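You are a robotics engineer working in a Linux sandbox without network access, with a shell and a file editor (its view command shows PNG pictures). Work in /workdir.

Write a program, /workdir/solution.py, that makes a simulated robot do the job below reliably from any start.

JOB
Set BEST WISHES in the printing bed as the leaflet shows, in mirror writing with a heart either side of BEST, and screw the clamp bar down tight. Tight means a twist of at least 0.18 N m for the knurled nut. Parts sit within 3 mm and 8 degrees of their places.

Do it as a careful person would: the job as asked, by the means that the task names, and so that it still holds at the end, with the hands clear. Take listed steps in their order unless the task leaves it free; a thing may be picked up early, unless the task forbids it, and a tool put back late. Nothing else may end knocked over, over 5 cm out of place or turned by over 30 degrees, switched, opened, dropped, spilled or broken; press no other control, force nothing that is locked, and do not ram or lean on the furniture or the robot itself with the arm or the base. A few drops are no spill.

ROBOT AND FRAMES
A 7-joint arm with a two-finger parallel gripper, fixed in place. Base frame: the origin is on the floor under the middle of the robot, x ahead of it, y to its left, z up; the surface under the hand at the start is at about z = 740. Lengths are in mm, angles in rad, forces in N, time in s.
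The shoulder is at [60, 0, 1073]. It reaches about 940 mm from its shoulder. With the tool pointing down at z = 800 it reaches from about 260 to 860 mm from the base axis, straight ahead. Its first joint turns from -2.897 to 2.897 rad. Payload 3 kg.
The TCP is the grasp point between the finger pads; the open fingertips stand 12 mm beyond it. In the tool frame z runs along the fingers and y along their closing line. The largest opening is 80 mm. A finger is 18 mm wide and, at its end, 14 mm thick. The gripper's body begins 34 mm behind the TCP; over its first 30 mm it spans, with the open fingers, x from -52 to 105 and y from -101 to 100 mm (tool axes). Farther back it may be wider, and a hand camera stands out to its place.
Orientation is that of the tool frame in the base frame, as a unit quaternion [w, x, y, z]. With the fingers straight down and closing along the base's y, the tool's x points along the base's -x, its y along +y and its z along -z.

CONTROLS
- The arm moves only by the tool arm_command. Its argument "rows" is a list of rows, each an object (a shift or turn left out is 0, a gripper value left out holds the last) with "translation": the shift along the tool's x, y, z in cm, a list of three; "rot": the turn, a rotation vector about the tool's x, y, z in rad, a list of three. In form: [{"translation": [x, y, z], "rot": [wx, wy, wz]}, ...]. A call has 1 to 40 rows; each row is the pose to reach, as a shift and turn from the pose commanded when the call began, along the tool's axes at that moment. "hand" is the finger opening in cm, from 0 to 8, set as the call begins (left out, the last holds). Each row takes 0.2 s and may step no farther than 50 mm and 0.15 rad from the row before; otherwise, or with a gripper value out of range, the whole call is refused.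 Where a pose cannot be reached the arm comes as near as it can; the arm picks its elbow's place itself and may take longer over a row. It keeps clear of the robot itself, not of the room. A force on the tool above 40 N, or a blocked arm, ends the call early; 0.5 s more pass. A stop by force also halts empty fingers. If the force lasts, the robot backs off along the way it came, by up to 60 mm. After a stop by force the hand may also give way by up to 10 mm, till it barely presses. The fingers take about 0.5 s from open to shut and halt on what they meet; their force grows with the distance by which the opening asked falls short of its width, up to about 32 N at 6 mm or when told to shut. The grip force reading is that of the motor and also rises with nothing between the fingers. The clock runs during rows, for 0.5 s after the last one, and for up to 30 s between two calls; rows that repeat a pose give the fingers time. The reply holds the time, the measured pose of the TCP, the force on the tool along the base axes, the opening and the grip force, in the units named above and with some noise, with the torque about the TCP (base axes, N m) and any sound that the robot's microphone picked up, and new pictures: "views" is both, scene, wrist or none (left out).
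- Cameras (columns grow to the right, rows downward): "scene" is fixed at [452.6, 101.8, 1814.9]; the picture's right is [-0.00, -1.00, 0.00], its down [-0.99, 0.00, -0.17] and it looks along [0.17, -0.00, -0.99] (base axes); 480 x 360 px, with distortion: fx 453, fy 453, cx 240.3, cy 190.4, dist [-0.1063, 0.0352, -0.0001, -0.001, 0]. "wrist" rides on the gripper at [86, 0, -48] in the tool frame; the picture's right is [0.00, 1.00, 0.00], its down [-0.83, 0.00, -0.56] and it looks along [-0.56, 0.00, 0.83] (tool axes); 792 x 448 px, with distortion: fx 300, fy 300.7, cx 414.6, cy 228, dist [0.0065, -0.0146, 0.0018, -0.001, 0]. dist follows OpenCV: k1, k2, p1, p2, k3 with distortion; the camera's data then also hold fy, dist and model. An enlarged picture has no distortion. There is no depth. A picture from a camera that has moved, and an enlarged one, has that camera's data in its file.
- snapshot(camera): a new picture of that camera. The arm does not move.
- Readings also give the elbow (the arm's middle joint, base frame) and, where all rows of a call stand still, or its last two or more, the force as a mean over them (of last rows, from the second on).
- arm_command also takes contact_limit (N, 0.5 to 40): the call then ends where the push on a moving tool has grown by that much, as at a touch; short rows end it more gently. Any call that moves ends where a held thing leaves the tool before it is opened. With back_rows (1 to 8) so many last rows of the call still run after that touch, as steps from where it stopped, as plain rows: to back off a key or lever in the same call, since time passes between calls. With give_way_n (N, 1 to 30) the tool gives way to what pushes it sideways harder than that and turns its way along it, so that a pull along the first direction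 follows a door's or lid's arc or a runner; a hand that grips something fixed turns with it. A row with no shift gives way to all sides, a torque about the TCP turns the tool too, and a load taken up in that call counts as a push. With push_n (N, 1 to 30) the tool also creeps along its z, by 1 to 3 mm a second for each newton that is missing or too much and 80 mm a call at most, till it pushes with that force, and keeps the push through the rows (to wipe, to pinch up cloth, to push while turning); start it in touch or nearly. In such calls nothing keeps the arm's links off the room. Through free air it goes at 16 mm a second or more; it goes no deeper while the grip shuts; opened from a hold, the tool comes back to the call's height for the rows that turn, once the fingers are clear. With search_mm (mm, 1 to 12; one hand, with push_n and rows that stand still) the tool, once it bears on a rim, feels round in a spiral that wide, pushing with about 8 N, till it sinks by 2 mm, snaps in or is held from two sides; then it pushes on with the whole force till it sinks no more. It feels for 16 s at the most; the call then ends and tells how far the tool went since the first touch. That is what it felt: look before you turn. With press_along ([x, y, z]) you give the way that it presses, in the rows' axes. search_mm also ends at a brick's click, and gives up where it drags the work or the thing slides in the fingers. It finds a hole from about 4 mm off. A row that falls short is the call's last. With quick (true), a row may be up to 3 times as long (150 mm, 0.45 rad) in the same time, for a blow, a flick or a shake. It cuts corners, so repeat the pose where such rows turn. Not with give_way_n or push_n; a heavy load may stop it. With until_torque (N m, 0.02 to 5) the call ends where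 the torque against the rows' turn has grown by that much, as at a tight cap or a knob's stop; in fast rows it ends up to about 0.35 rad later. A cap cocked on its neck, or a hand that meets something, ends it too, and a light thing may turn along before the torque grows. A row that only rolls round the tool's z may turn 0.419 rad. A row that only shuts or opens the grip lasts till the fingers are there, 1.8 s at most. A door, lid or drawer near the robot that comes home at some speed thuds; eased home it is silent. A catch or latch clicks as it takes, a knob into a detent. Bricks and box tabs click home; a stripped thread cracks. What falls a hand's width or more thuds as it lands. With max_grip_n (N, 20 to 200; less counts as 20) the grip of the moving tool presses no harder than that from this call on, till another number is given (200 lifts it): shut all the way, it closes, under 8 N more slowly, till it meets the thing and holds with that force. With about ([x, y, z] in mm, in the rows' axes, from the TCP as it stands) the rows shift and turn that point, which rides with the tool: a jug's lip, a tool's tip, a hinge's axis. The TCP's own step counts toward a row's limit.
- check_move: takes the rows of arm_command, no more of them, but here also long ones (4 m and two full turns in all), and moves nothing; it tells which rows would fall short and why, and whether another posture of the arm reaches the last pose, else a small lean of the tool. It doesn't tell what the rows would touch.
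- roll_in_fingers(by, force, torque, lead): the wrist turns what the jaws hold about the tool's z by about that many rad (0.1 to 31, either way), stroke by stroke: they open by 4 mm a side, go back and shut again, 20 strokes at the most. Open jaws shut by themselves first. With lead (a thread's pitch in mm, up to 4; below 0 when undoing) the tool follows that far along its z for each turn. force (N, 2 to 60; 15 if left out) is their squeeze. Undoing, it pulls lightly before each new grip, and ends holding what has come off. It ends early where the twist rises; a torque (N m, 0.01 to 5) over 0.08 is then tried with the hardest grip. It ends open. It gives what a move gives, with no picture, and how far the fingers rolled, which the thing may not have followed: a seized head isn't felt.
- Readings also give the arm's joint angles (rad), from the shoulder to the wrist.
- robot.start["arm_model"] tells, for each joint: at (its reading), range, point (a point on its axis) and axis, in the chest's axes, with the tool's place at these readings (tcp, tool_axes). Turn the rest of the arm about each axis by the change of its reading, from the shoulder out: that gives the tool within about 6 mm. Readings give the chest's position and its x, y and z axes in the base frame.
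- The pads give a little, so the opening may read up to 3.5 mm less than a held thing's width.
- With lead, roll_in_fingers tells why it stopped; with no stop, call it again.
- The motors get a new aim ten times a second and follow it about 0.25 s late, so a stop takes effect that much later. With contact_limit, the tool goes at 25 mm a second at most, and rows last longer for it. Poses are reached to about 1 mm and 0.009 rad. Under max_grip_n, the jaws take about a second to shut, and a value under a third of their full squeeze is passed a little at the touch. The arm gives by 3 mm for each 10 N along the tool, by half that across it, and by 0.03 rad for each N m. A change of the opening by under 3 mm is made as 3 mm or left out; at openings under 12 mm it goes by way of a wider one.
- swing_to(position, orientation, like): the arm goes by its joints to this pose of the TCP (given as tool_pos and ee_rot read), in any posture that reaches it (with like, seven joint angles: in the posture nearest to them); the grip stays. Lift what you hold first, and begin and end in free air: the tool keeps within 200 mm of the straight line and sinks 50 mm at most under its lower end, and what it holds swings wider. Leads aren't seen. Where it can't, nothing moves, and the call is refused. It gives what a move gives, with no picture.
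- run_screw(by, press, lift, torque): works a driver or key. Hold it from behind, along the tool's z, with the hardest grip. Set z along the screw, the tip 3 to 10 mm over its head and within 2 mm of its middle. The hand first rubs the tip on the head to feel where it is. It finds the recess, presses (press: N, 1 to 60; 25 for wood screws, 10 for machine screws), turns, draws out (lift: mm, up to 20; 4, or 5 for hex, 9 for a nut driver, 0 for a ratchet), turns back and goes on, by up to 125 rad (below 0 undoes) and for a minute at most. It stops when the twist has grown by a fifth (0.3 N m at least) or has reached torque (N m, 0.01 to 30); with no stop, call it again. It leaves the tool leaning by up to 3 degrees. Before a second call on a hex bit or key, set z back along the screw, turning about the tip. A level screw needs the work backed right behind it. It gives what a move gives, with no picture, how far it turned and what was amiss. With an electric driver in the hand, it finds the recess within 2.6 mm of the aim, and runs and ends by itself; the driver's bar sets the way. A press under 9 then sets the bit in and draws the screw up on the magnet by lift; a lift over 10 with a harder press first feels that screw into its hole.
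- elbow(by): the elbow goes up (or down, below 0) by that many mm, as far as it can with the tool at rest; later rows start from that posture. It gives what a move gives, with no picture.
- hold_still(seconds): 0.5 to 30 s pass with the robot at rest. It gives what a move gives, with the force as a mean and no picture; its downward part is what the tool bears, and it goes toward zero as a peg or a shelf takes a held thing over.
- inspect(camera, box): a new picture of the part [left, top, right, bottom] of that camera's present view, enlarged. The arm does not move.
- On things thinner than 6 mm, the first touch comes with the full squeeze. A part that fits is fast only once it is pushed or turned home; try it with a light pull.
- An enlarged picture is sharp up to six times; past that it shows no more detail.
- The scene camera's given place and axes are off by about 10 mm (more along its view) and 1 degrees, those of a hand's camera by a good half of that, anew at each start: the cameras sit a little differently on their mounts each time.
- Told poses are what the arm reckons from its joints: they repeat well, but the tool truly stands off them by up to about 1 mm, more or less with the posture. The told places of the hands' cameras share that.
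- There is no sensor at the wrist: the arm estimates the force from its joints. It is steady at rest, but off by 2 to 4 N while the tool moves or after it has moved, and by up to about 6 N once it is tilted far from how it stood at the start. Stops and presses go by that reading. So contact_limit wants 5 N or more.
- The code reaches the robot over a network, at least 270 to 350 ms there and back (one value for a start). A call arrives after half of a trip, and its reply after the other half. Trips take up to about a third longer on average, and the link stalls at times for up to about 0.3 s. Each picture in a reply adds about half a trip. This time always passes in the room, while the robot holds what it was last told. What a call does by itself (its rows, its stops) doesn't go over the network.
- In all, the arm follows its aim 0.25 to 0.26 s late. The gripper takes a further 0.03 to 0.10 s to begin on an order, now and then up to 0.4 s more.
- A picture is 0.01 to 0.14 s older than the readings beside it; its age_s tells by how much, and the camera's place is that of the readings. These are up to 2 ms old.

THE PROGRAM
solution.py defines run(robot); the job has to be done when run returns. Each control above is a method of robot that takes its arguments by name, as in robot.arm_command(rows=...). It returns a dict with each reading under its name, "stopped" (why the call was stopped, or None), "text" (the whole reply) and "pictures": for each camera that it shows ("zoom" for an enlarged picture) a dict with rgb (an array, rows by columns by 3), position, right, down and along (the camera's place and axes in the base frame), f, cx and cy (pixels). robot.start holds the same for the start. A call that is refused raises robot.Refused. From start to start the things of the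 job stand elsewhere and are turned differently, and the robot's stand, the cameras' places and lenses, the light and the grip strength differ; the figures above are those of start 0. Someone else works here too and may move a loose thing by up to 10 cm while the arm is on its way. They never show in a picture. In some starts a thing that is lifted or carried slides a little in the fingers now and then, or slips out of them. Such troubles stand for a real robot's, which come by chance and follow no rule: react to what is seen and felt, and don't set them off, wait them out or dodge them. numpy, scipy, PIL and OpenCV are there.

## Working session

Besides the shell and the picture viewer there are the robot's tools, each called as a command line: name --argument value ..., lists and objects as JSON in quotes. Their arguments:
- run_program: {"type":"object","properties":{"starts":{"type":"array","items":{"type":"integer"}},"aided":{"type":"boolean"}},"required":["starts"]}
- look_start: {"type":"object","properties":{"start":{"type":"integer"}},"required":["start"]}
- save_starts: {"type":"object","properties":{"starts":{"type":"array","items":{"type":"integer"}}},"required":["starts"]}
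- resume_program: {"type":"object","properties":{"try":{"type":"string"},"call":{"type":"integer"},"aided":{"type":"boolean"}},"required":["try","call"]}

Start 0 reads:
clock: 0.0
tool_pos: [437.8, 314.5, 1060.6]
ee_rot: [0.0, 0.0, 1.0, 0.0]
force: [0.0, 0.0, 0.0]
moment: [0.0, 0.0, 0.0]
finger_gap: 80.1
gripper_force: 0.1
joint angles: [0.693, -0.154, 0.002, 2.274, 0.002, 1.021, 0.693]
elbow: [85.0, 21.0, 1398.0]
chest position: [0.1, -0.2, 1073.1]
chest axes: [[1.0, 0.0, 0.0], [0.0, 1.0, 0.0], [0.0, 0.0, 1.0]]
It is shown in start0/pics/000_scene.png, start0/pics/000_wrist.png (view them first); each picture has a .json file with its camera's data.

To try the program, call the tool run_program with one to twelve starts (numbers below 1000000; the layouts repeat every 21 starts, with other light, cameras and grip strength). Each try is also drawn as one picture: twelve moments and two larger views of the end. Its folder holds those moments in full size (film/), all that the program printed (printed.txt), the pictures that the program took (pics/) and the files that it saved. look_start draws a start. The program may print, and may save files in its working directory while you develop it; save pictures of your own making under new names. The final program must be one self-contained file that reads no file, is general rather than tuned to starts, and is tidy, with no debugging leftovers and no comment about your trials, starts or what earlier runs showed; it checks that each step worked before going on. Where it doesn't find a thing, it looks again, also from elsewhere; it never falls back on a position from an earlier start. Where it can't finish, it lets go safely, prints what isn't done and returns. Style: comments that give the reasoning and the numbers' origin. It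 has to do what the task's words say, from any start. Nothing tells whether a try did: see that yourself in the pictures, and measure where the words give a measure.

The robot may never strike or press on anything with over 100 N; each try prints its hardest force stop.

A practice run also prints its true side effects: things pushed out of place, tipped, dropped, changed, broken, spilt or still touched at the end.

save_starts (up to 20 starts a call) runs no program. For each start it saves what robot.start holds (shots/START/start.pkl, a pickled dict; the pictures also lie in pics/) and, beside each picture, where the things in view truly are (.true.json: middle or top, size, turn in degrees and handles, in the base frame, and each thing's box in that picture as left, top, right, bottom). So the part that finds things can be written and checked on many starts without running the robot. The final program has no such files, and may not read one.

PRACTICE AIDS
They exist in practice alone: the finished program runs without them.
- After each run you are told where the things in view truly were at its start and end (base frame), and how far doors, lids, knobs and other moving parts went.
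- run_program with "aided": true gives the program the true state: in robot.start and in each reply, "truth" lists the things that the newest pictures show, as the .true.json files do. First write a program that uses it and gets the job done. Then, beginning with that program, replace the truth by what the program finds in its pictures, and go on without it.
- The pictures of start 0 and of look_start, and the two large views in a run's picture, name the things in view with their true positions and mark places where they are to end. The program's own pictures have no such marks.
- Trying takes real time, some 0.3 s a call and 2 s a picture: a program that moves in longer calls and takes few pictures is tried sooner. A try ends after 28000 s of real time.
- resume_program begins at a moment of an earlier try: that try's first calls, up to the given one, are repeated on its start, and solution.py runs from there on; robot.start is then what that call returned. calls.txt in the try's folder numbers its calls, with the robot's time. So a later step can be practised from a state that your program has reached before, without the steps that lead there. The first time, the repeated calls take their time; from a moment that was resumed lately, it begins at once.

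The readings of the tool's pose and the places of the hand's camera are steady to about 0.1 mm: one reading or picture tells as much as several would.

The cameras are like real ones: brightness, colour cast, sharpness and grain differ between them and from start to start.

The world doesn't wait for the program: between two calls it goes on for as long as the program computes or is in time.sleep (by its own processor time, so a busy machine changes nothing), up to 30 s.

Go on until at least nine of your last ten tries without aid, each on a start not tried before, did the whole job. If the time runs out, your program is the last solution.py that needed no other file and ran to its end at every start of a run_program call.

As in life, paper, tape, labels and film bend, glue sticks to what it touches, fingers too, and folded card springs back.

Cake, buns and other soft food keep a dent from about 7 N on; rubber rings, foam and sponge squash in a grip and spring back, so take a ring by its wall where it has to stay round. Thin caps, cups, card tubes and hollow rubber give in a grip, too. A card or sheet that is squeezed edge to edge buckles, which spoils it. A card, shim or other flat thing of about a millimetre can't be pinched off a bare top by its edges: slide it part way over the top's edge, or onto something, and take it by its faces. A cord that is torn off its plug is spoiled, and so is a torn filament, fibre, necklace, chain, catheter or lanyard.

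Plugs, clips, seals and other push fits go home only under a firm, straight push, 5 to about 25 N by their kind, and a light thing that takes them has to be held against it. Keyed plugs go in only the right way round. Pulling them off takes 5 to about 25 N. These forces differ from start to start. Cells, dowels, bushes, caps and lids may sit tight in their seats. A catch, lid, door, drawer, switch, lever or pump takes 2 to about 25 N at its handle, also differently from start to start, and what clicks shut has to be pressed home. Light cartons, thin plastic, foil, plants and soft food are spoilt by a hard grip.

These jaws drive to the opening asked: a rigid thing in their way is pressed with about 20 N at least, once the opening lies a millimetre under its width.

```bash
cd /workdir; ls -laR . | head -50; cat start0/pics/*.json; nproc; free -g; python3 -c "import cv2, scipy, numpy; print(cv2.__version__, scipy.__version__, numpy.__version__)"
```

```text
.:
total 16
drwxr-xr-x  4 agent agent 4096 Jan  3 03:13 .
drwxr-xr-x 22 root  root  4096 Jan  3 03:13 ..
drwxr-xr-x  2 agent agent 4096 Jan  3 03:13 pics
drwxr-xr-x  3 agent agent 4096 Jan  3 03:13 start0

./pics:
total 8
drwxr-xr-x 2 agent agent 4096 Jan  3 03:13 .
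drwxr-xr-x 4 agent agent 4096 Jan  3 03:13 ..

./start0:
total 12
drwxr-xr-x 3 agent agent 4096 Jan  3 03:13 .
drwxr-xr-x 4 agent agent 4096 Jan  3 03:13 ..
drwxr-xr-x 2 agent agent 4096 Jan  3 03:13 pics

./start0/pics:
total 644
drwxr-xr-x 2 agent agent   4096 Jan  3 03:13 .
drwxr-xr-x 3 agent agent   4096 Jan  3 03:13 ..
-rw-r--r-- 1 agent agent    273 Jan  1  1970 000_scene.json
-rw-r--r-- 1 agent agent 236947 Jan  1  1970 000_scene.png
-rw-r--r-- 1 agent agent    271 Jan  1  1970 000_wrist.json
-rw-r--r-- 1 agent agent 401414 Jan  1  1970 000_wrist.png
{"position": [452.6, 101.8, 1814.9], "right": [-0.0045, -1.0, 0.0], "down": [-0.9851, 0.0044, -0.1722], "along": [0.1722, -0.0008, -0.9851], "f": 453.0, "cx": 240.3, "cy": 190.4, "fy": 453.0, "dist": [-0.1063, 0.0352, -0.0001, -0.001, 0], "model": "radial", "age_s": 0.026}{"position": [352.4, 313.7, 1109.2], "right": [-0.001, 1.0, -0.001], "down": [0.8281, 0.0014, 0.5606], "along": [0.5606, -0.0003, -0.8281], "f": 300.0, "cx": 414.6, "cy": 228.0, "fy": 300.7, "dist": [0.0065, -0.0146, 0.0018, -0.001, 0], "model": "radial", "age_s": 0.038}2
               total        used        free      shared  buff/cache   available
Mem:               3           0           3           0           0           3
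Swap:              0           0           0
4.12.0 1.16.1 2.3.5
```

View /workdir/start0/pics/000_scene.png

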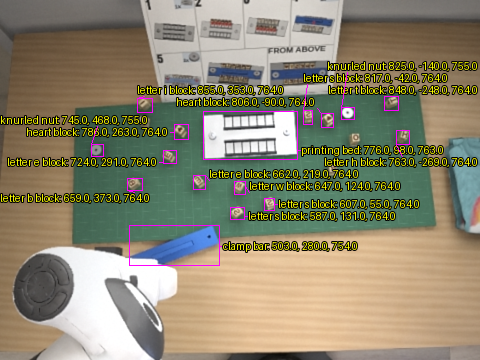

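View /workdir/start0/pics/000_wrist.png

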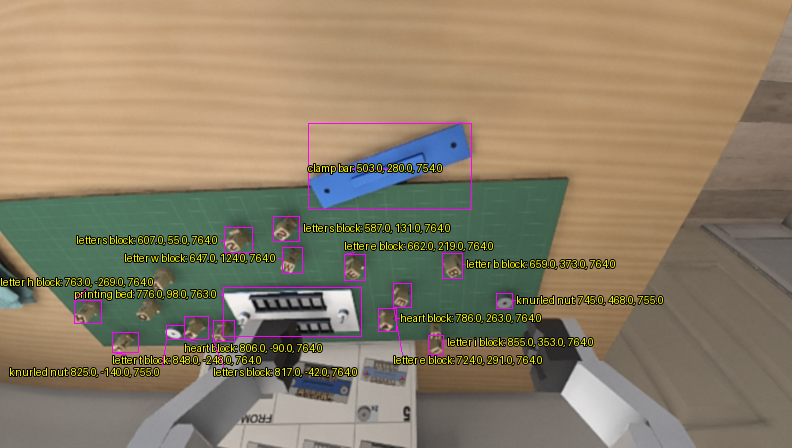

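save_starts --starts '[0,1,2,3,4,5,6,7,8,9]'

```text
shots/0: start.pkl, pics/000_scene.true.json, pics/000_wrist.true.json
shots/1: start.pkl, pics/000_scene.true.json, pics/000_wrist.true.json
shots/2: start.pkl, pics/000_scene.true.json, pics/000_wrist.true.json
shots/3: start.pkl, pics/000_scene.true.json, pics/000_wrist.true.json
shots/4: start.pkl, pics/000_scene.true.json, pics/000_wrist.true.json
shots/5: start.pkl, pics/000_scene.true.json, pics/000_wrist.true.json
shots/6: start.pkl, pics/000_scene.true.json, pics/000_wrist.true.json
shots/7: start.pkl, pics/000_scene.true.json, pics/000_wrist.true.json
shots/8: start.pkl, pics/000_scene.true.json, pics/000_wrist.true.json
shots/9: start.pkl, pics/000_scene.true.json, pics/000_wrist.true.json
```

look_start --start 1

```text
clock: 0.0
tool_pos: [478.8, -77.8, 1005.4]
ee_rot: [0.0, 0.0, 1.0, 0.0]
force: [0.0, 0.0, 0.0]
moment: [0.0, 0.0, 0.0]
finger_gap: 80.0
gripper_force: 0.0
joint angles: [-0.033, -0.281, -0.15, 2.557, -0.054, 0.864, -0.143]
elbow: [50.0, -11.9, 1399.0]
chest position: [-0.1, -0.1, 1073.0]
chest axes: [[1.0, 0.0, 0.0], [0.0, 1.0, 0.0], [0.0, 0.0, 1.0]]
pictures: runs/002_start1/pics/000_scene.png, runs/002_start1/pics/000_wrist.png
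```

```bash
cd /workdir; ls -R shots/0 runs; cat shots/0/pics/000_scene.true.json; echo; python3 -c "
import pickle
d=pickle.load(open('shots/0/start.pkl','rb'))
for k,v in d.items():
    if k=='pictures':
        for c,p in v.items(): print(c,{a:(b if a!='rgb' else b.shape) for a,b in p.items()})
    else: print(k,v)
"
```

```text
runs:
002_start1

runs/002_start1:
pics

runs/002_start1/pics:
000_scene.json
000_scene.png
000_wrist.json
000_wrist.png

shots/0:
pics
start.pkl

shots/0/pics:
000_scene.json
000_scene.png
000_scene.true.json
000_wrist.json
000_wrist.png
000_wrist.true.json
{"time_s": 0.0, "things": [{"name": "printing bed", "centre": [776.0, 98.0, 763.0], "size": [220.0, 108.0, 31.0], "yaw": -88.0, "tilt": 0, "foot_top_z": [748.0, 779.0], "box": [203, 111, 297, 159]}, {"name": "heart block", "centre": [806.0, -90.0, 764.0], "size": [16.0, 26.0, 32.0], "yaw": 126.0, "tilt": 0, "foot_top_z": [748.0, 780.0], "box": [321, 113, 333, 127]}, {"name": "letter b block", "centre": [659.0, 373.0, 764.0], "size": [16.0, 26.0, 32.0], "yaw": -144.0, "tilt": 0, "foot_top_z": [748.0, 780.0], "box": [127, 178, 142, 190]}, {"name": "letter e block", "centre": [662.0, 219.0, 764.0], "size": [16.0, 26.0, 32.0], "yaw": -52.0, "tilt": 0, "foot_top_z": [748.0, 780.0], "box": [193, 175, 205, 189]}, {"name": "letter s block", "centre": [587.0, 131.0, 764.0], "size": [16.0, 26.0, 32.0], "yaw": -144.0, "tilt": 0, "foot_top_z": [748.0, 780.0], "box": [230, 207, 244, 219]}, {"name": "letter t block", "centre": [848.0, -248.0, 764.0], "size": [16.0, 26.0, 32.0], "yaw": 21.0, "tilt": 0, "foot_top_z": [748.0, 780.0], "box": [384, 96, 398, 110]}, {"name": "heart block", "centre": [786.0, 263.0, 764.0], "size": [16.0, 26.0, 32.0], "yaw": 145.0, "tilt": 0, "foot_top_z": [748.0, 780.0], "box":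 [174, 124, 188, 139]}, {"name": "letter w block", "centre": [647.0, 124.0, 764.0], "size": [16.0, 26.0, 32.0], "yaw": 59.0, "tilt": 0, "foot_top_z": [748.0, 780.0], "box": [234, 181, 245, 194]}, {"name": "letter i block", "centre": [855.0, 353.0, 764.0], "size": [16.0, 26.0, 32.0], "yaw": 42.0, "tilt": 0, "foot_top_z": [748.0, 780.0], "box": [137, 98, 152, 112]}, {"name": "letter s block", "centre": [817.0, -42.0, 764.0], "size": [16.0, 26.0, 32.0], "yaw": -81.0, "tilt": 0, "foot_top_z": [748.0, 780.0], "box": [303, 110, 312, 124]}, {"name": "letter h block", "centre": [763.0, -269.0, 764.0], "size": [16.0, 26.0, 32.0], "yaw": -110.0, "tilt": 0, "foot_top_z": [748.0, 780.0], "box": [396, 130, 409, 144]}, {"name": "letter e block", "centre": [724.0, 291.0, 764.0], "size": [16.0, 26.0, 32.0], "yaw": 150.0, "tilt": 0, "foot_top_z": [748.0, 780.0], "box": [163, 150, 176, 163]}, {"name": "letter s block", "centre": [607.0, 55.0, 764.0], "size": [16.0, 26.0, 32.0], "yaw": -70.0, "tilt": 0, "foot_top_z": [748.0, 780.0], "box": [264, 198, 274, 210]}, {"name": "clamp bar", "centre": [503.0, 280.0, 754.0], "size": [212.0, 44.0, 17.0], "yaw": -70.0, "tilt": 6, "foot_top_z": [740.0, 768.0], "box": [129, 225, 219, 265]}, {"name": "knurled nut", "centre": [745.0, 468.0, 755.0], "size": [26.0, 26.0, 14.0], "yaw": 46.0, "tilt": 0, "foot_top_z": [748.0, 762.0], "box": [91, 144, 103, 156]}, {"name": "knurled nut", "centre": [825.0, -140.0, 755.0], "size": [26.0, 26.0, 14.0], "yaw": 35.0, "tilt": 0, "foot_top_z": [748.0, 762.0], "box": [341, 107, 354, 119]}]}
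stopped None
text clock: 0.0
tool_pos: [437.8, 314.5, 1060.6]
ee_rot: [0.0, 0.0, 1.0, 0.0]
force: [0.0, 0.0, 0.0]
moment: [0.0, 0.0, 0.0]
finger_gap: 80.1
gripper_force: 0.1
joint angles: [0.693, -0.154, 0.002, 2.274, 0.002, 1.021, 0.693]
elbow: [85.0, 21.0, 1398.0]
chest position: [0.1, -0.2, 1073.1]
chest axes: [[1.0, 0.0, 0.0], [0.0, 1.0, 0.0], [0.0, 0.0, 1.0]]
clock 0.0
tool_pos [437.8, 314.5, 1060.6]
ee_rot [0.0, 0.0, 1.0, 0.0]
force [0.0, 0.0, 0.0]
moment [0.0, 0.0, 0.0]
finger_gap 80.1
gripper_force 0.1
joint angles [0.693, -0.154, 0.002, 2.274, 0.002, 1.021, 0.693]
elbow [85.0, 21.0, 1398.0]
chest position [0.1, -0.2, 1073.1]
chest axes [[1.0, 0.0, 0.0], [0.0, 1.0, 0.0], [0.0, 0.0, 1.0]]
scene {'position': array([ 452.6,  101.8, 1814.9]), 'right': array([-0.0045, -1.    ,  0.    ]), 'down': array([-0.9851,  0.0044, -0.1722]), 'along': array([ 1.722e-01, -8.000e-04, -9.851e-01]), 'f': 453.0, 'cx': 240.3, 'cy': 190.4, 'fy': 453.0, 'dist': array([-1.063e-01,  3.520e-02, -1.000e-04, -1.000e-03,  0.000e+00]), 'model': 'radial', 'age_s': 0.026, 'rgb': (360, 480, 3)}
wrist {'position': array([ 352.4,  313.7, 1109.2]), 'right': array([-0.001,  1.   , -0.001]), 'down': array([0.8281, 0.0014, 0.5606]), 'along': array([ 5.606e-01, -3.000e-04, -8.281e-01]), 'f': 300.0, 'cx': 414.6, 'cy': 228.0, 'fy': 300.7, 'dist': array([ 0.0065, -0.0146,  0.0018, -0.001 ,  0.    ]), 'model': 'radial', 'age_s': 0.038, 'rgb': (448, 792, 3)}
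arm_model {'at': [0.69202, -0.15376, 0.00157, 2.27486, 0.00157, 1.02067, 0.69324], 'range': [[-2.86234, 2.86234], [-1.72788, 1.72788], [-2.86234, 2.86234], [0.10472, 3.03687], [-2.86234, 2.86234], [-0.57596, 3.12414], [-3.64774, 2.07694]], 'point': [[60.0, 0.0, 0.0], [60.0, 0.0, 0.0], [22.7, -30.9, 312.3], [85.4, 21.2, 324.9], [370.3, 258.0, 194.4], [370.3, 258.0, 194.4], [437.9, 314.3, 87.4]], 'axis': [[0.0, 0.0, 1.0], [-0.6381, 0.7699, 0.0], [-0.118, -0.0978, 0.9882], [-0.6393, 0.769, -0.0002], [0.6555, 0.5448, -0.5229], [-0.6386, 0.7695, 0.0011], [-0.0009, 0.0007, -1.0]], 'slides': [False, False, False, False, False, False, False], 'tcp': [437.8, 314.4, -12.6], 'tool_axes': [[-1.0, 0.0005, 0.0009], [0.0005, 1.0, 0.0007], [-0.0009, 0.0007, -1.0]]}
```

```bash
cd /workdir; mkdir -p tmp; python3 -c "
import pickle,cv2,numpy as np
ims=[]
for s in range(9):
    d=pickle.load(open(f'shots/{s}/start.pkl','rb'))
    ims.append(d['pictures']['scene']['rgb'][:,:,::-1])
im=np.vstack([np.hstack(ims[i*3:i*3+3]) for i in range(3)])
cv2.imwrite('tmp/a.png',im)
"
```

```text
(no output)
```

View /workdir/tmp/a.png

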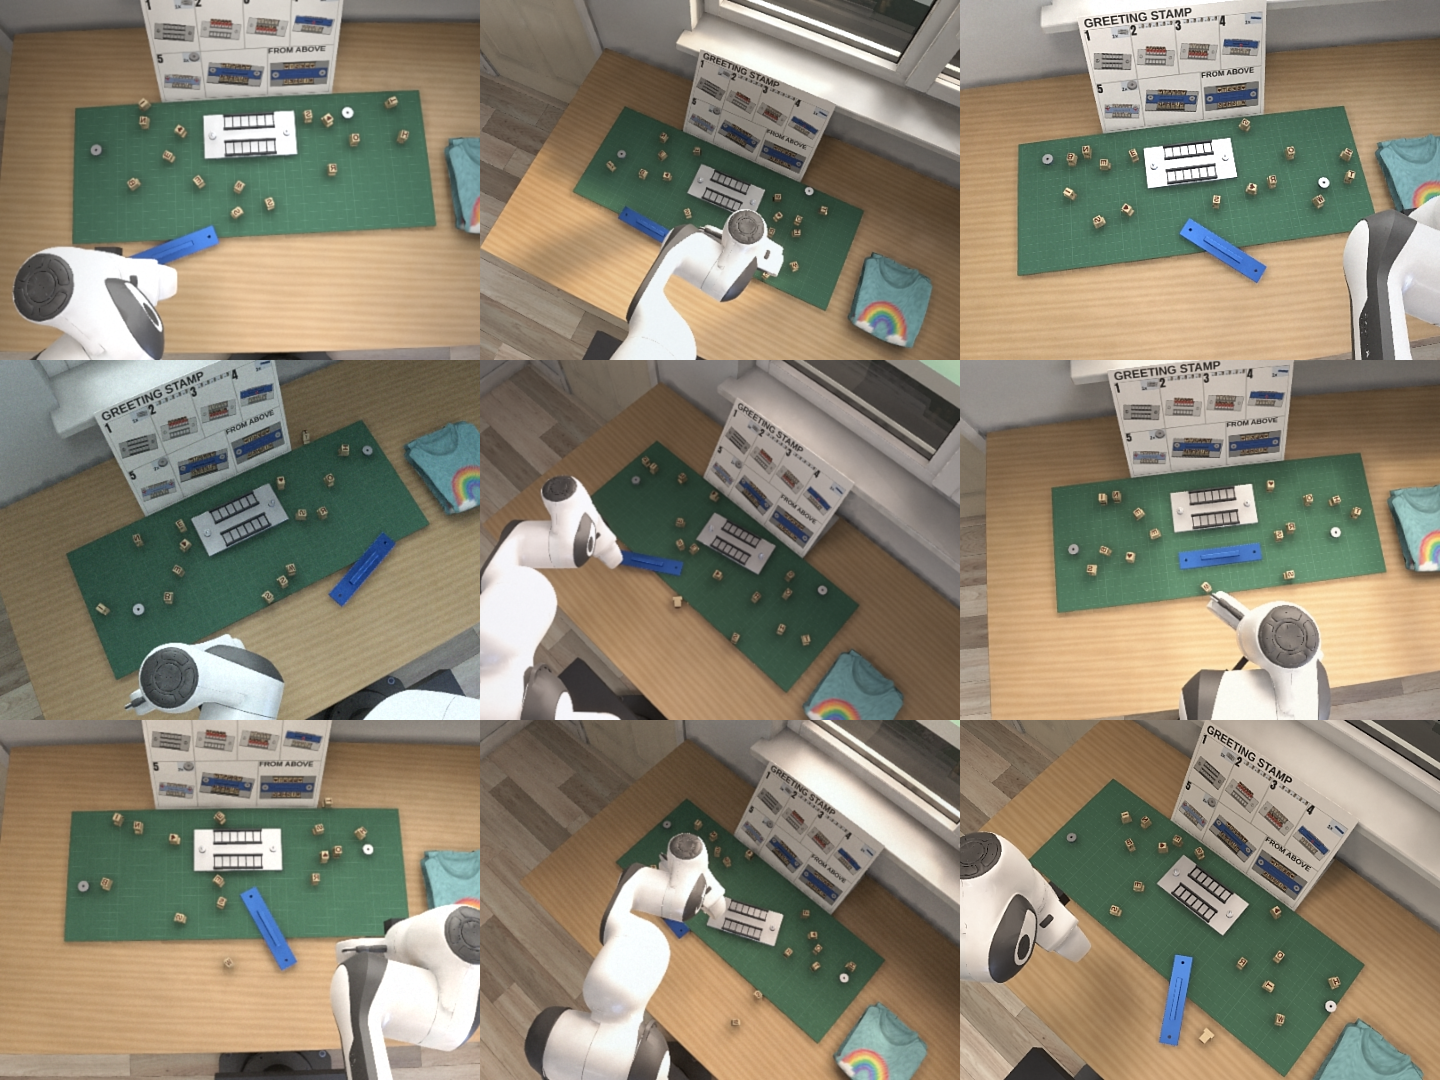

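save_starts --starts '[10,11,12,13,14,15,16,17,18,19,20,21,22]'

```text
shots/10: start.pkl, pics/000_scene.true.json, pics/000_wrist.true.json
shots/11: start.pkl, pics/000_scene.true.json, pics/000_wrist.true.json
shots/12: start.pkl, pics/000_scene.true.json, pics/000_wrist.true.json
shots/13: start.pkl, pics/000_scene.true.json, pics/000_wrist.true.json
shots/14: start.pkl, pics/000_scene.true.json, pics/000_wrist.true.json
shots/15: start.pkl, pics/000_scene.true.json, pics/000_wrist.true.json
shots/16: start.pkl, pics/000_scene.true.json, pics/000_wrist.true.json
shots/17: start.pkl, pics/000_scene.true.json, pics/000_wrist.true.json
shots/18: start.pkl, pics/000_scene.true.json, pics/000_wrist.true.json
shots/19: start.pkl, pics/000_scene.true.json, pics/000_wrist.true.json
shots/20: start.pkl, pics/000_scene.true.json, pics/000_wrist.true.json
shots/21: start.pkl, pics/000_scene.true.json, pics/000_wrist.true.json
shots/22: start.pkl, pics/000_scene.true.json, pics/000_wrist.true.json
```

```bash
cd /workdir; cat > tmp/tr.py <<'E'
import json,sys,pickle,numpy as np
for s in map(int,sys.argv[1:]):
    d=pickle.load(open(f'shots/{s}/start.pkl','rb'))
    T={}
    for c in('scene','wrist'):
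        for t in json.load(open(f'shots/{s}/pics/000_{c}.true.json'))['things']:
            T[(t['name'],tuple(t['centre']))]=t
    print('==',s,d['tool_pos'],d['ee_rot'],d['chest position'],len(T))
    for t in T.values():
        if 'block' in t['name'] and t['tilt']==0 and t['foot_top_z'][0]==748 and np.hypot(*t['centre'][:2])<830 and np.hypot(*t['centre'][:2])>400: continue
        print('  ',t['name'],t['centre'],t['size'],t['yaw'],t['tilt'],t['foot_top_z'],'r=%.0f'%np.hypot(*t['centre'][:2]))
E
python3 tmp/tr.py 0 1 2 3 4 5 6 7 8 9
```

```text
== 0 [437.8, 314.5, 1060.6] [0.0, 0.0, 1.0, 0.0] [0.1, -0.2, 1073.1] 16
   printing bed [776.0, 98.0, 763.0] [220.0, 108.0, 31.0] -88.0 0 [748.0, 779.0] r=782
   letter t block [848.0, -248.0, 764.0] [16.0, 26.0, 32.0] 21.0 0 [748.0, 780.0] r=884
   letter i block [855.0, 353.0, 764.0] [16.0, 26.0, 32.0] 42.0 0 [748.0, 780.0] r=925
   clamp bar [503.0, 280.0, 754.0] [212.0, 44.0, 17.0] -70.0 6 [740.0, 768.0] r=576
   knurled nut [745.0, 468.0, 755.0] [26.0, 26.0, 14.0] 46.0 0 [748.0, 762.0] r=880
   knurled nut [825.0, -140.0, 755.0] [26.0, 26.0, 14.0] 35.0 0 [748.0, 762.0] r=837
== 1 [478.8, -77.8, 1005.4] [0.0, 0.0, 1.0, 0.0] [-0.1, -0.1, 1073.0] 16
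   printing bed [701.0, 47.0, 763.0] [220.0, 108.0, 31.0] -89.0 0 [748.0, 779.0] r=703
   clamp bar [498.0, 209.0, 756.0] [212.0, 44.0, 17.0] 85.0 0 [748.0, 765.0] r=540
   knurled nut [677.0, 405.0, 755.0] [26.0, 26.0, 14.0] -148.0 0 [748.0, 762.0] r=789
   knurled nut [808.0, -190.0, 755.0] [26.0, 26.0, 14.0] -63.0 0 [748.0, 762.0] r=830
== 2 [365.5, -193.2, 1081.9] [0.002, 0.0, 1.0, 0.001] [-0.1, 0.1, 1072.8] 16
   printing bed [715.0, 100.0, 763.0] [220.0, 108.0, 31.0] -90.0 0 [748.0, 779.0] r=722
   letter b block [760.0, 388.0, 764.0] [16.0, 26.0, 32.0] 75.0 0 [748.0, 780.0] r=853
   clamp bar [486.0, 53.0, 756.0] [212.0, 44.0, 17.0] 50.0 5 [740.0, 772.0] r=489
   knurled nut [770.0, 450.0, 755.0] [26.0, 26.0, 14.0] -108.0 0 [748.0, 762.0] r=892
   knurled nut [616.0, -217.0, 755.0] [26.0, 26.0, 14.0] 23.0 0 [748.0, 762.0] r=653
== 3 [401.4, 390.1, 999.6] [0.0, 0.0, 1.0, 0.0] [-0.0, -0.1, 1073.0] 16
   printing bed [715.0, 150.0, 763.0] [220.0, 108.0, 31.0] -90.0 0 [748.0, 779.0] r=731
   letter t block [846.0, -109.0, 759.0] [16.0, 26.0, 32.0] -101.0 22 [740.0, 779.0] r=853
   letter i block [654.0, 543.0, 764.0] [16.0, 26.0, 32.0] -61.0 0 [748.0, 780.0] r=850
   clamp bar [466.0, -63.0, 754.0] [212.0, 44.0, 17.0] 111.0 6 [740.0, 768.0] r=470
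   knurled nut [616.0, 466.0, 755.0] [26.0, 26.0, 14.0] 23.0 0 [748.0, 762.0] r=772
   knurled nut [736.0, -236.0, 755.0] [26.0, 26.0, 14.0] 48.0 0 [748.0, 762.0] r=773
== 4 [394.5, 312.9, 992.4] [0.0, -0.001, 1.0, 0.0] [0.1, 0.1, 1072.9] 16
   printing bed [726.0, 122.0, 763.0] [220.0, 108.0, 31.0] -79.0 0 [748.0, 779.0] r=736
   letter b block [738.0, 533.0, 764.0] [16.0, 26.0, 32.0] 177.0 0 [748.0, 780.0] r=910
   heart block [797.0, 279.0, 764.0] [16.0, 26.0, 32.0] 7.0 0 [748.0, 780.0] r=844
   letter w block [470.0, 120.0, 748.0] [16.0, 26.0, 32.0] -72.0 90 [740.0, 756.0] r=485
   letter i block [738.0, 495.0, 764.0] [16.0, 26.0, 32.0] -87.0 0 [748.0, 780.0] r=889
   clamp bar [497.0, 275.0, 756.0] [212.0, 44.0, 17.0] -59.0 0 [748.0, 765.0] r=568
   knurled nut [668.0, 508.0, 755.0] [26.0, 26.0, 14.0] 83.0 0 [748.0, 762.0] r=839
   knurled nut [785.0, -169.0, 755.0] [26.0, 26.0, 14.0] -142.0 0 [748.0, 762.0] r=803
== 5 [389.8, 288.5, 1036.9] [0.0, 0.0, 1.0, 0.0] [-0.0, 0.0, 1072.9] 16
   printing bed [612.0, 541.0, 763.0] [220.0, 108.0, 31.0] -45.0 0 [748.0, 779.0] r=817
   heart block [750.0, 459.0, 764.0] [16.0, 26.0, 32.0] -53.0 0 [748.0, 780.0] r=879
   letter e block [476.0, 684.0, 764.0] [16.0, 26.0, 32.0] 76.0 0 [748.0, 780.0] r=833
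   letter t block [832.0, 235.0, 764.0] [16.0, 26.0, 32.0] -72.0 0 [748.0, 780.0] r=865
   letter i block [450.0, 785.0, 764.0] [16.0, 26.0, 32.0] 130.0 0 [748.0, 780.0] r=905
   letter h block [824.0, 298.0, 764.0] [16.0, 26.0, 32.0] -126.0 0 [748.0, 780.0] r=876
   clamp bar [520.0, 449.0, 756.0] [212.0, 44.0, 17.0] -45.0 0 [748.0, 765.0] r=687
   knurled nut [299.0, 757.0, 755.0] [26.0, 26.0, 14.0] -69.0 0 [748.0, 762.0] r=814
   knurled nut [754.0, 248.0, 755.0] [26.0, 26.0, 14.0] 163.0 0 [748.0, 762.0] r=794
== 6 [425.1, -100.8, 1037.9] [0.0, 0.0, 1.0, -0.001] [0.2, 0.0, 1073.1] 16
   printing bed [715.0, 150.0, 763.0] [220.0, 108.0, 31.0] -90.0 0 [748.0, 779.0] r=731
   letter t block [840.0, -87.0, 756.0] [16.0, 26.0, 32.0] -179.0 0 [740.0, 772.0] r=844
   letter w block [432.0, 177.0, 756.0] [16.0, 26.0, 32.0] -49.0 0 [740.0, 772.0] r=467
   letter i block [798.0, 452.0, 764.0] [16.0, 26.0, 32.0] -113.0 0 [748.0, 780.0] r=917
   clamp bar [515.0, 79.0, 756.0] [212.0, 44.0, 17.0] 27.0 0 [748.0, 765.0] r=521
   knurled nut [625.0, 533.0, 755.0] [26.0, 26.0, 14.0] 0.0 0 [748.0, 762.0] r=821
   knurled nut [711.0, -182.0, 755.0] [26.0, 26.0, 14.0] -177.0 0 [748.0, 762.0] r=734
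== 7 [510.7, 229.7, 992.2] [0.0, 0.001, 1.0, 0.0] [-0.2, -0.1, 1073.0] 16
   printing bed [628.0, 128.0, 763.0] [220.0, 108.0, 31.0] -65.0 0 [748.0, 779.0] r=641
   letter s block [477.0, -57.0, 756.0] [16.0, 26.0, 32.0] -2.0 0 [740.0, 772.0] r=480
   heart block [804.0, 267.0, 764.0] [16.0, 26.0, 32.0] -2.0 0 [748.0, 780.0] r=847
   letter w block [373.0, -61.0, 756.0] [16.0, 26.0, 32.0] -136.0 0 [740.0, 772.0] r=378
   letter i block [772.0, 469.0, 764.0] [16.0, 26.0, 32.0] -81.0 0 [748.0, 780.0] r=903
   clamp bar [479.0, 341.0, 755.0] [212.0, 44.0, 17.0] 83.0 10 [740.0, 769.0] r=588
   knurled nut [702.0, 548.0, 755.0] [26.0, 26.0, 14.0] 173.0 0 [748.0, 762.0] r=891
   knurled nut [691.0, -216.0, 755.0] [26.0, 26.0, 14.0] -55.0 0 [748.0, 762.0] r=724
== 8 [405.2, 242.2, 1068.4] [0.0, 0.0, 1.0, 0.0] [-0.0, 0.0, 1073.0] 16
   printing bed [715.0, 150.0, 763.0] [220.0, 108.0, 31.0] -90.0 0 [748.0, 779.0] r=731
   letter e block [786.0, 295.0, 764.0] [16.0, 26.0, 32.0] 7.0 0 [748.0, 780.0] r=840
   letter s block [447.0, -82.0, 748.0] [16.0, 26.0, 32.0] -54.0 90 [740.0, 756.0] r=454
   letter i block [752.0, 452.0, 764.0] [16.0, 26.0, 32.0] 59.0 0 [748.0, 780.0] r=877
   clamp bar [468.0, 28.0, 755.0] [212.0, 44.0, 17.0] -150.0 4 [740.0, 770.0] r=469
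   knurled nut [614.0, 527.0, 755.0] [26.0, 26.0, 14.0] -38.0 0 [748.0, 762.0] r=809
   knurled nut [687.0, -268.0, 755.0] [26.0, 26.0, 14.0] -45.0 0 [748.0, 762.0] r=737
== 9 [369.3, 315.2, 1058.0] [0.001, -0.001, 1.0, 0.0] [-0.1, 0.0, 1073.0] 16
   printing bed [704.0, 198.0, 763.0] [220.0, 108.0, 31.0] -89.0 0 [748.0, 779.0] r=731
   letter i block [614.0, 595.0, 764.0] [16.0, 26.0, 32.0] -39.0 0 [748.0, 780.0] r=855
   clamp bar [528.0, 199.0, 756.0] [212.0, 44.0, 17.0] -15.0 0 [748.0, 765.0] r=564
   knurled nut [779.0, 491.0, 755.0] [26.0, 26.0, 14.0] -20.0 0 [748.0, 762.0] r=921
   knurled nut [683.0, -172.0, 755.0] [26.0, 26.0, 14.0] 73.0 0 [748.0, 762.0] r=704
```

```bash
cd /workdir; python3 tmp/tr.py 10 11 12 13 14 15 16 17 18 19 20 21 22; python3 -c "
import pickle,cv2,numpy as np
ims=[]
for s in range(9,21):
    d=pickle.load(open(f'shots/{s}/start.pkl','rb'))
    ims.append(d['pictures']['scene']['rgb'][:,:,::-1])
im=np.vstack([np.hstack(ims[i*4:i*4+4]) for i in range(3)])
cv2.imwrite('tmp/a.png',im)
"
```

```text
== 10 [411.3, 115.2, 1082.1] [0.0, 0.0, 1.0, 0.0] [-0.1, -0.1, 1073.2] 16
   printing bed [711.0, 145.0, 763.0] [220.0, 108.0, 31.0] -112.0 0 [748.0, 779.0] r=726
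   letter b block [731.0, 454.0, 764.0] [16.0, 26.0, 32.0] -84.0 0 [748.0, 780.0] r=861
   letter w block [474.0, -5.0, 759.0] [16.0, 26.0, 32.0] -102.0 22 [740.0, 779.0] r=474
   letter s block [476.0, 120.0, 756.0] [16.0, 26.0, 32.0] 175.0 0 [740.0, 772.0] r=491
   clamp bar [495.0, 325.0, 756.0] [212.0, 44.0, 17.0] -76.0 0 [748.0, 765.0] r=592
   knurled nut [738.0, 497.0, 755.0] [26.0, 26.0, 14.0] -86.0 0 [748.0, 762.0] r=890
   knurled nut [819.0, -197.0, 755.0] [26.0, 26.0, 14.0] -115.0 0 [748.0, 762.0] r=842
== 11 [540.5, -47.2, 1013.8] [0.0, 0.0, 1.0, 0.0] [-0.1, -0.0, 1073.0] 16
   printing bed [762.0, 201.0, 763.0] [220.0, 108.0, 31.0] 93.0 0 [748.0, 779.0] r=788
   letter b block [805.0, 449.0, 764.0] [16.0, 26.0, 32.0] 4.0 0 [748.0, 780.0] r=922
   letter e block [815.0, 357.0, 764.0] [16.0, 26.0, 32.0] -148.0 0 [748.0, 780.0] r=890
   letter w block [515.0, 6.0, 756.0] [16.0, 26.0, 32.0] -8.0 0 [740.0, 772.0] r=515
   letter i block [741.0, 423.0, 764.0] [16.0, 26.0, 32.0] 164.0 0 [748.0, 780.0] r=853
   clamp bar [527.0, 170.0, 756.0] [212.0, 44.0, 17.0] -24.0 4 [740.0, 771.0] r=554
   knurled nut [690.0, 548.0, 755.0] [26.0, 26.0, 14.0] 91.0 0 [748.0, 762.0] r=881
   knurled nut [770.0, -225.0, 755.0] [26.0, 26.0, 14.0] -23.0 0 [748.0, 762.0] r=802
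== 12 [423.9, 315.2, 1090.9] [0.001, 0.003, 1.0, 0.002] [0.1, 0.0, 1072.9] 16
   printing bed [802.0, 136.0, 763.0] [220.0, 108.0, 31.0] 89.0 0 [748.0, 779.0] r=813
   letter t block [822.0, -188.0, 764.0] [16.0, 26.0, 32.0] 75.0 0 [748.0, 780.0] r=843
   letter w block [508.0, -127.0, 748.0] [16.0, 26.0, 32.0] 96.0 90 [740.0, 756.0] r=524
   letter i block [779.0, 486.0, 764.0] [16.0, 26.0, 32.0] 48.0 0 [748.0, 780.0] r=918
   letter h block [813.0, -285.0, 764.0] [16.0, 26.0, 32.0] 78.0 0 [748.0, 780.0] r=862
   clamp bar [558.0, 88.0, 756.0] [212.0, 44.0, 17.0] -99.0 0 [748.0, 765.0] r=565
   knurled nut [690.0, 441.0, 755.0] [26.0, 26.0, 14.0] -26.0 0 [748.0, 762.0] r=819
   knurled nut [684.0, -179.0, 755.0] [26.0, 26.0, 14.0] 100.0 0 [748.0, 762.0] r=707
== 13 [430.3, -263.4, 1026.7] [0.0, 0.0, 1.0, 0.0] [0.1, 0.0, 1073.0] 16
   printing bed [715.0, 116.0, 763.0] [220.0, 108.0, 31.0] -91.0 0 [748.0, 779.0] r=724
   letter s block [460.0, -171.0, 748.0] [16.0, 26.0, 32.0] 102.0 90 [740.0, 756.0] r=491
   letter i block [749.0, 422.0, 764.0] [16.0, 26.0, 32.0] 106.0 0 [748.0, 780.0] r=860
   clamp bar [484.0, 121.0, 756.0] [212.0, 44.0, 17.0] 135.0 5 [740.0, 772.0] r=499
   knurled nut [698.0, 356.0, 755.0] [26.0, 26.0, 14.0] 80.0 0 [748.0, 762.0] r=784
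   knurled nut [791.0, -176.0, 755.0] [26.0, 26.0, 14.0] -94.0 0 [748.0, 762.0] r=810
== 14 [409.0, 382.0, 1015.0] [0.0, 0.0, 1.0, 0.0] [-0.1, -0.0, 1072.9] 16
   printing bed [715.0, 50.0, 763.0] [220.0, 108.0, 31.0] -90.0 0 [748.0, 779.0] r=717
   letter i block [760.0, 382.0, 764.0] [16.0, 26.0, 32.0] -111.0 0 [748.0, 780.0] r=851
   letter h block [807.0, -277.0, 764.0] [16.0, 26.0, 32.0] 147.0 0 [748.0, 780.0] r=853
   clamp bar [483.0, 109.0, 755.0] [212.0, 44.0, 17.0] -89.0 16 [740.0, 770.0] r=495
   knurled nut [690.0, 463.0, 755.0] [26.0, 26.0, 14.0] -96.0 0 [748.0, 762.0] r=831
   knurled nut [708.0, -253.0, 755.0] [26.0, 26.0, 14.0] -36.0 0 [748.0, 762.0] r=752
== 15 [419.0, 293.8, 1028.1] [0.0, 0.0, 1.0, 0.0] [0.0, 0.1, 1073.1] 16
   printing bed [768.0, 101.0, 763.0] [220.0, 108.0, 31.0] -88.0 0 [748.0, 779.0] r=775
   letter s block [534.0, -143.0, 759.0] [16.0, 26.0, 32.0] -63.0 23 [740.0, 779.0] r=553
   letter t block [862.0, -199.0, 764.0] [16.0, 26.0, 32.0] -83.0 0 [748.0, 780.0] r=885
   letter s block [858.0, -81.0, 764.0] [16.0, 26.0, 32.0] 172.0 0 [748.0, 780.0] r=862
   letter h block [789.0, -260.0, 764.0] [16.0, 26.0, 32.0] 180.0 0 [748.0, 780.0] r=831
   letter e block [848.0, 143.0, 764.0] [16.0, 26.0, 32.0] 15.0 0 [748.0, 780.0] r=860
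   clamp bar [532.0, 71.0, 754.0] [212.0, 44.0, 17.0] 84.0 10 [740.0, 769.0] r=537
   knurled nut [741.0, 488.0, 755.0] [26.0, 26.0, 14.0] -20.0 0 [748.0, 762.0] r=887
   knurled nut [710.0, -254.0, 755.0] [26.0, 26.0, 14.0] -13.0 0 [748.0, 762.0] r=754
== 16 [439.9, 204.6, 1053.2] [0.0, 0.0, 1.0, 0.0] [-0.1, -0.1, 1073.0] 16
   printing bed [712.0, 51.0, 763.0] [220.0, 108.0, 31.0] -89.0 0 [748.0, 779.0] r=714
   letter w block [472.0, 158.0, 759.0] [16.0, 26.0, 32.0] 102.0 24 [740.0, 779.0] r=498
   letter h block [803.0, -296.0, 764.0] [16.0, 26.0, 32.0] -20.0 0 [748.0, 780.0] r=856
   clamp bar [477.0, 22.0, 756.0] [212.0, 44.0, 17.0] -15.0 4 [740.0, 772.0] r=478
   knurled nut [786.0, 344.0, 755.0] [26.0, 26.0, 14.0] 74.0 0 [748.0, 762.0] r=858
   knurled nut [742.0, -257.0, 755.0] [26.0, 26.0, 14.0] -57.0 0 [748.0, 762.0] r=785
== 17 [379.5, -194.5, 1061.2] [0.0, -0.001, 1.0, 0.0] [0.1, 0.1, 1072.9] 16
   printing bed [715.0, 150.0, 763.0] [220.0, 108.0, 31.0] -90.0 0 [748.0, 779.0] r=731
   letter b block [775.0, 462.0, 764.0] [16.0, 26.0, 32.0] 93.0 0 [748.0, 780.0] r=902
   letter i block [731.0, 453.0, 764.0] [16.0, 26.0, 32.0] 30.0 0 [748.0, 780.0] r=860
   letter s block [463.0, 462.0, 748.0] [16.0, 26.0, 32.0] -173.0 90 [740.0, 756.0] r=654
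   clamp bar [585.0, 150.0, 756.0] [212.0, 44.0, 17.0] -90.0 0 [748.0, 765.0] r=604
   knurled nut [745.0, 544.0, 755.0] [26.0, 26.0, 14.0] -24.0 0 [748.0, 762.0] r=922
   knurled nut [734.0, -224.0, 755.0] [26.0, 26.0, 14.0] 88.0 0 [748.0, 762.0] r=767
== 18 [422.0, 39.6, 1049.1] [0.0, 0.0, 1.0, 0.0] [0.0, 0.1, 1073.0] 16
   printing bed [760.0, 104.0, 763.0] [220.0, 108.0, 31.0] -90.0 0 [748.0, 779.0] r=767
   letter b block [729.0, 436.0, 764.0] [16.0, 26.0, 32.0] -112.0 0 [748.0, 780.0] r=849
   letter e block [841.0, 173.0, 764.0] [16.0, 26.0, 32.0] -76.0 0 [748.0, 780.0] r=859
   clamp bar [533.0, 259.0, 756.0] [212.0, 44.0, 17.0] -156.0 0 [748.0, 765.0] r=593
   knurled nut [669.0, 467.0, 755.0] [26.0, 26.0, 14.0] 60.0 0 [748.0, 762.0] r=816
   knurled nut [684.0, -291.0, 755.0] [26.0, 26.0, 14.0] -117.0 0 [748.0, 762.0] r=743
== 19 [288.9, -264.6, 1018.5] [0.0, 0.0, 1.0, 0.0] [-0.0, 0.2, 1073.0] 16
   printing bed [743.0, -6.0, 763.0] [220.0, 108.0, 31.0] -83.0 0 [748.0, 779.0] r=743
   heart block [830.0, 85.0, 764.0] [16.0, 26.0, 32.0] -172.0 0 [748.0, 780.0] r=834
   letter b block [714.0, 429.0, 764.0] [16.0, 26.0, 32.0] 33.0 0 [748.0, 780.0] r=833
   letter e block [843.0, 144.0, 764.0] [16.0, 26.0, 32.0] 0.0 0 [748.0, 780.0] r=855
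   letter e block [827.0, 244.0, 764.0] [16.0, 26.0, 32.0] -22.0 0 [748.0, 780.0] r=862
   clamp bar [502.0, 232.0, 753.0] [212.0, 44.0, 17.0] -96.0 8 [740.0, 766.0] r=553
   knurled nut [760.0, 341.0, 755.0] [26.0, 26.0, 14.0] 140.0 0 [748.0, 762.0] r=833
   knurled nut [794.0, -197.0, 755.0] [26.0, 26.0, 14.0] -53.0 0 [748.0, 762.0] r=818
== 20 [464.0, -143.1, 1027.9] [0.001, 0.0, 1.0, 0.0] [-0.0, -0.1, 1072.9] 16
   printing bed [690.0, 90.0, 763.0] [220.0, 108.0, 31.0] 71.0 0 [748.0, 779.0] r=696
   letter h block [845.0, -124.0, 748.0] [16.0, 26.0, 32.0] 101.0 90 [740.0, 756.0] r=854
   letter e block [771.0, 313.0, 764.0] [16.0, 26.0, 32.0] -38.0 0 [748.0, 780.0] r=832
   clamp bar [498.0, 149.0, 756.0] [212.0, 44.0, 17.0] -135.0 0 [748.0, 765.0] r=520
   knurled nut [727.0, 463.0, 755.0] [26.0, 26.0, 14.0] 1.0 0 [748.0, 762.0] r=862
   knurled nut [747.0, -254.0, 755.0] [26.0, 26.0, 14.0] -55.0 0 [748.0, 762.0] r=789
== 21 [395.5, -92.0, 1026.4] [0.001, 0.001, 1.0, 0.0] [-0.0, 0.0, 1073.1] 16
   printing bed [776.0, 98.0, 763.0] [220.0, 108.0, 31.0] -88.0 0 [748.0, 779.0] r=782
   letter t block [848.0, -248.0, 764.0] [16.0, 26.0, 32.0] 21.0 0 [748.0, 780.0] r=884
   letter i block [855.0, 353.0, 764.0] [16.0, 26.0, 32.0] 42.0 0 [748.0, 780.0] r=925
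   clamp bar [503.0, 280.0, 754.0] [212.0, 44.0, 17.0] -70.0 6 [740.0, 768.0] r=576
   knurled nut [745.0, 468.0, 755.0] [26.0, 26.0, 14.0] 46.0 0 [748.0, 762.0] r=880
   knurled nut [825.0, -140.0, 755.0] [26.0, 26.0, 14.0] 35.0 0 [748.0, 762.0] r=837
== 22 [397.3, -220.1, 1012.1] [-0.001, 0.0, 1.0, 0.0] [-0.1, 0.0, 1073.0] 16
   printing bed [701.0, 47.0, 763.0] [220.0, 108.0, 31.0] -89.0 0 [748.0, 779.0] r=703
   clamp bar [498.0, 209.0, 756.0] [212.0, 44.0, 17.0] 85.0 0 [748.0, 765.0] r=540
   knurled nut [677.0, 405.0, 755.0] [26.0, 26.0, 14.0] -148.0 0 [748.0, 762.0] r=789
   knurled nut [808.0, -190.0, 755.0] [26.0, 26.0, 14.0] -63.0 0 [748.0, 762.0] r=830
```

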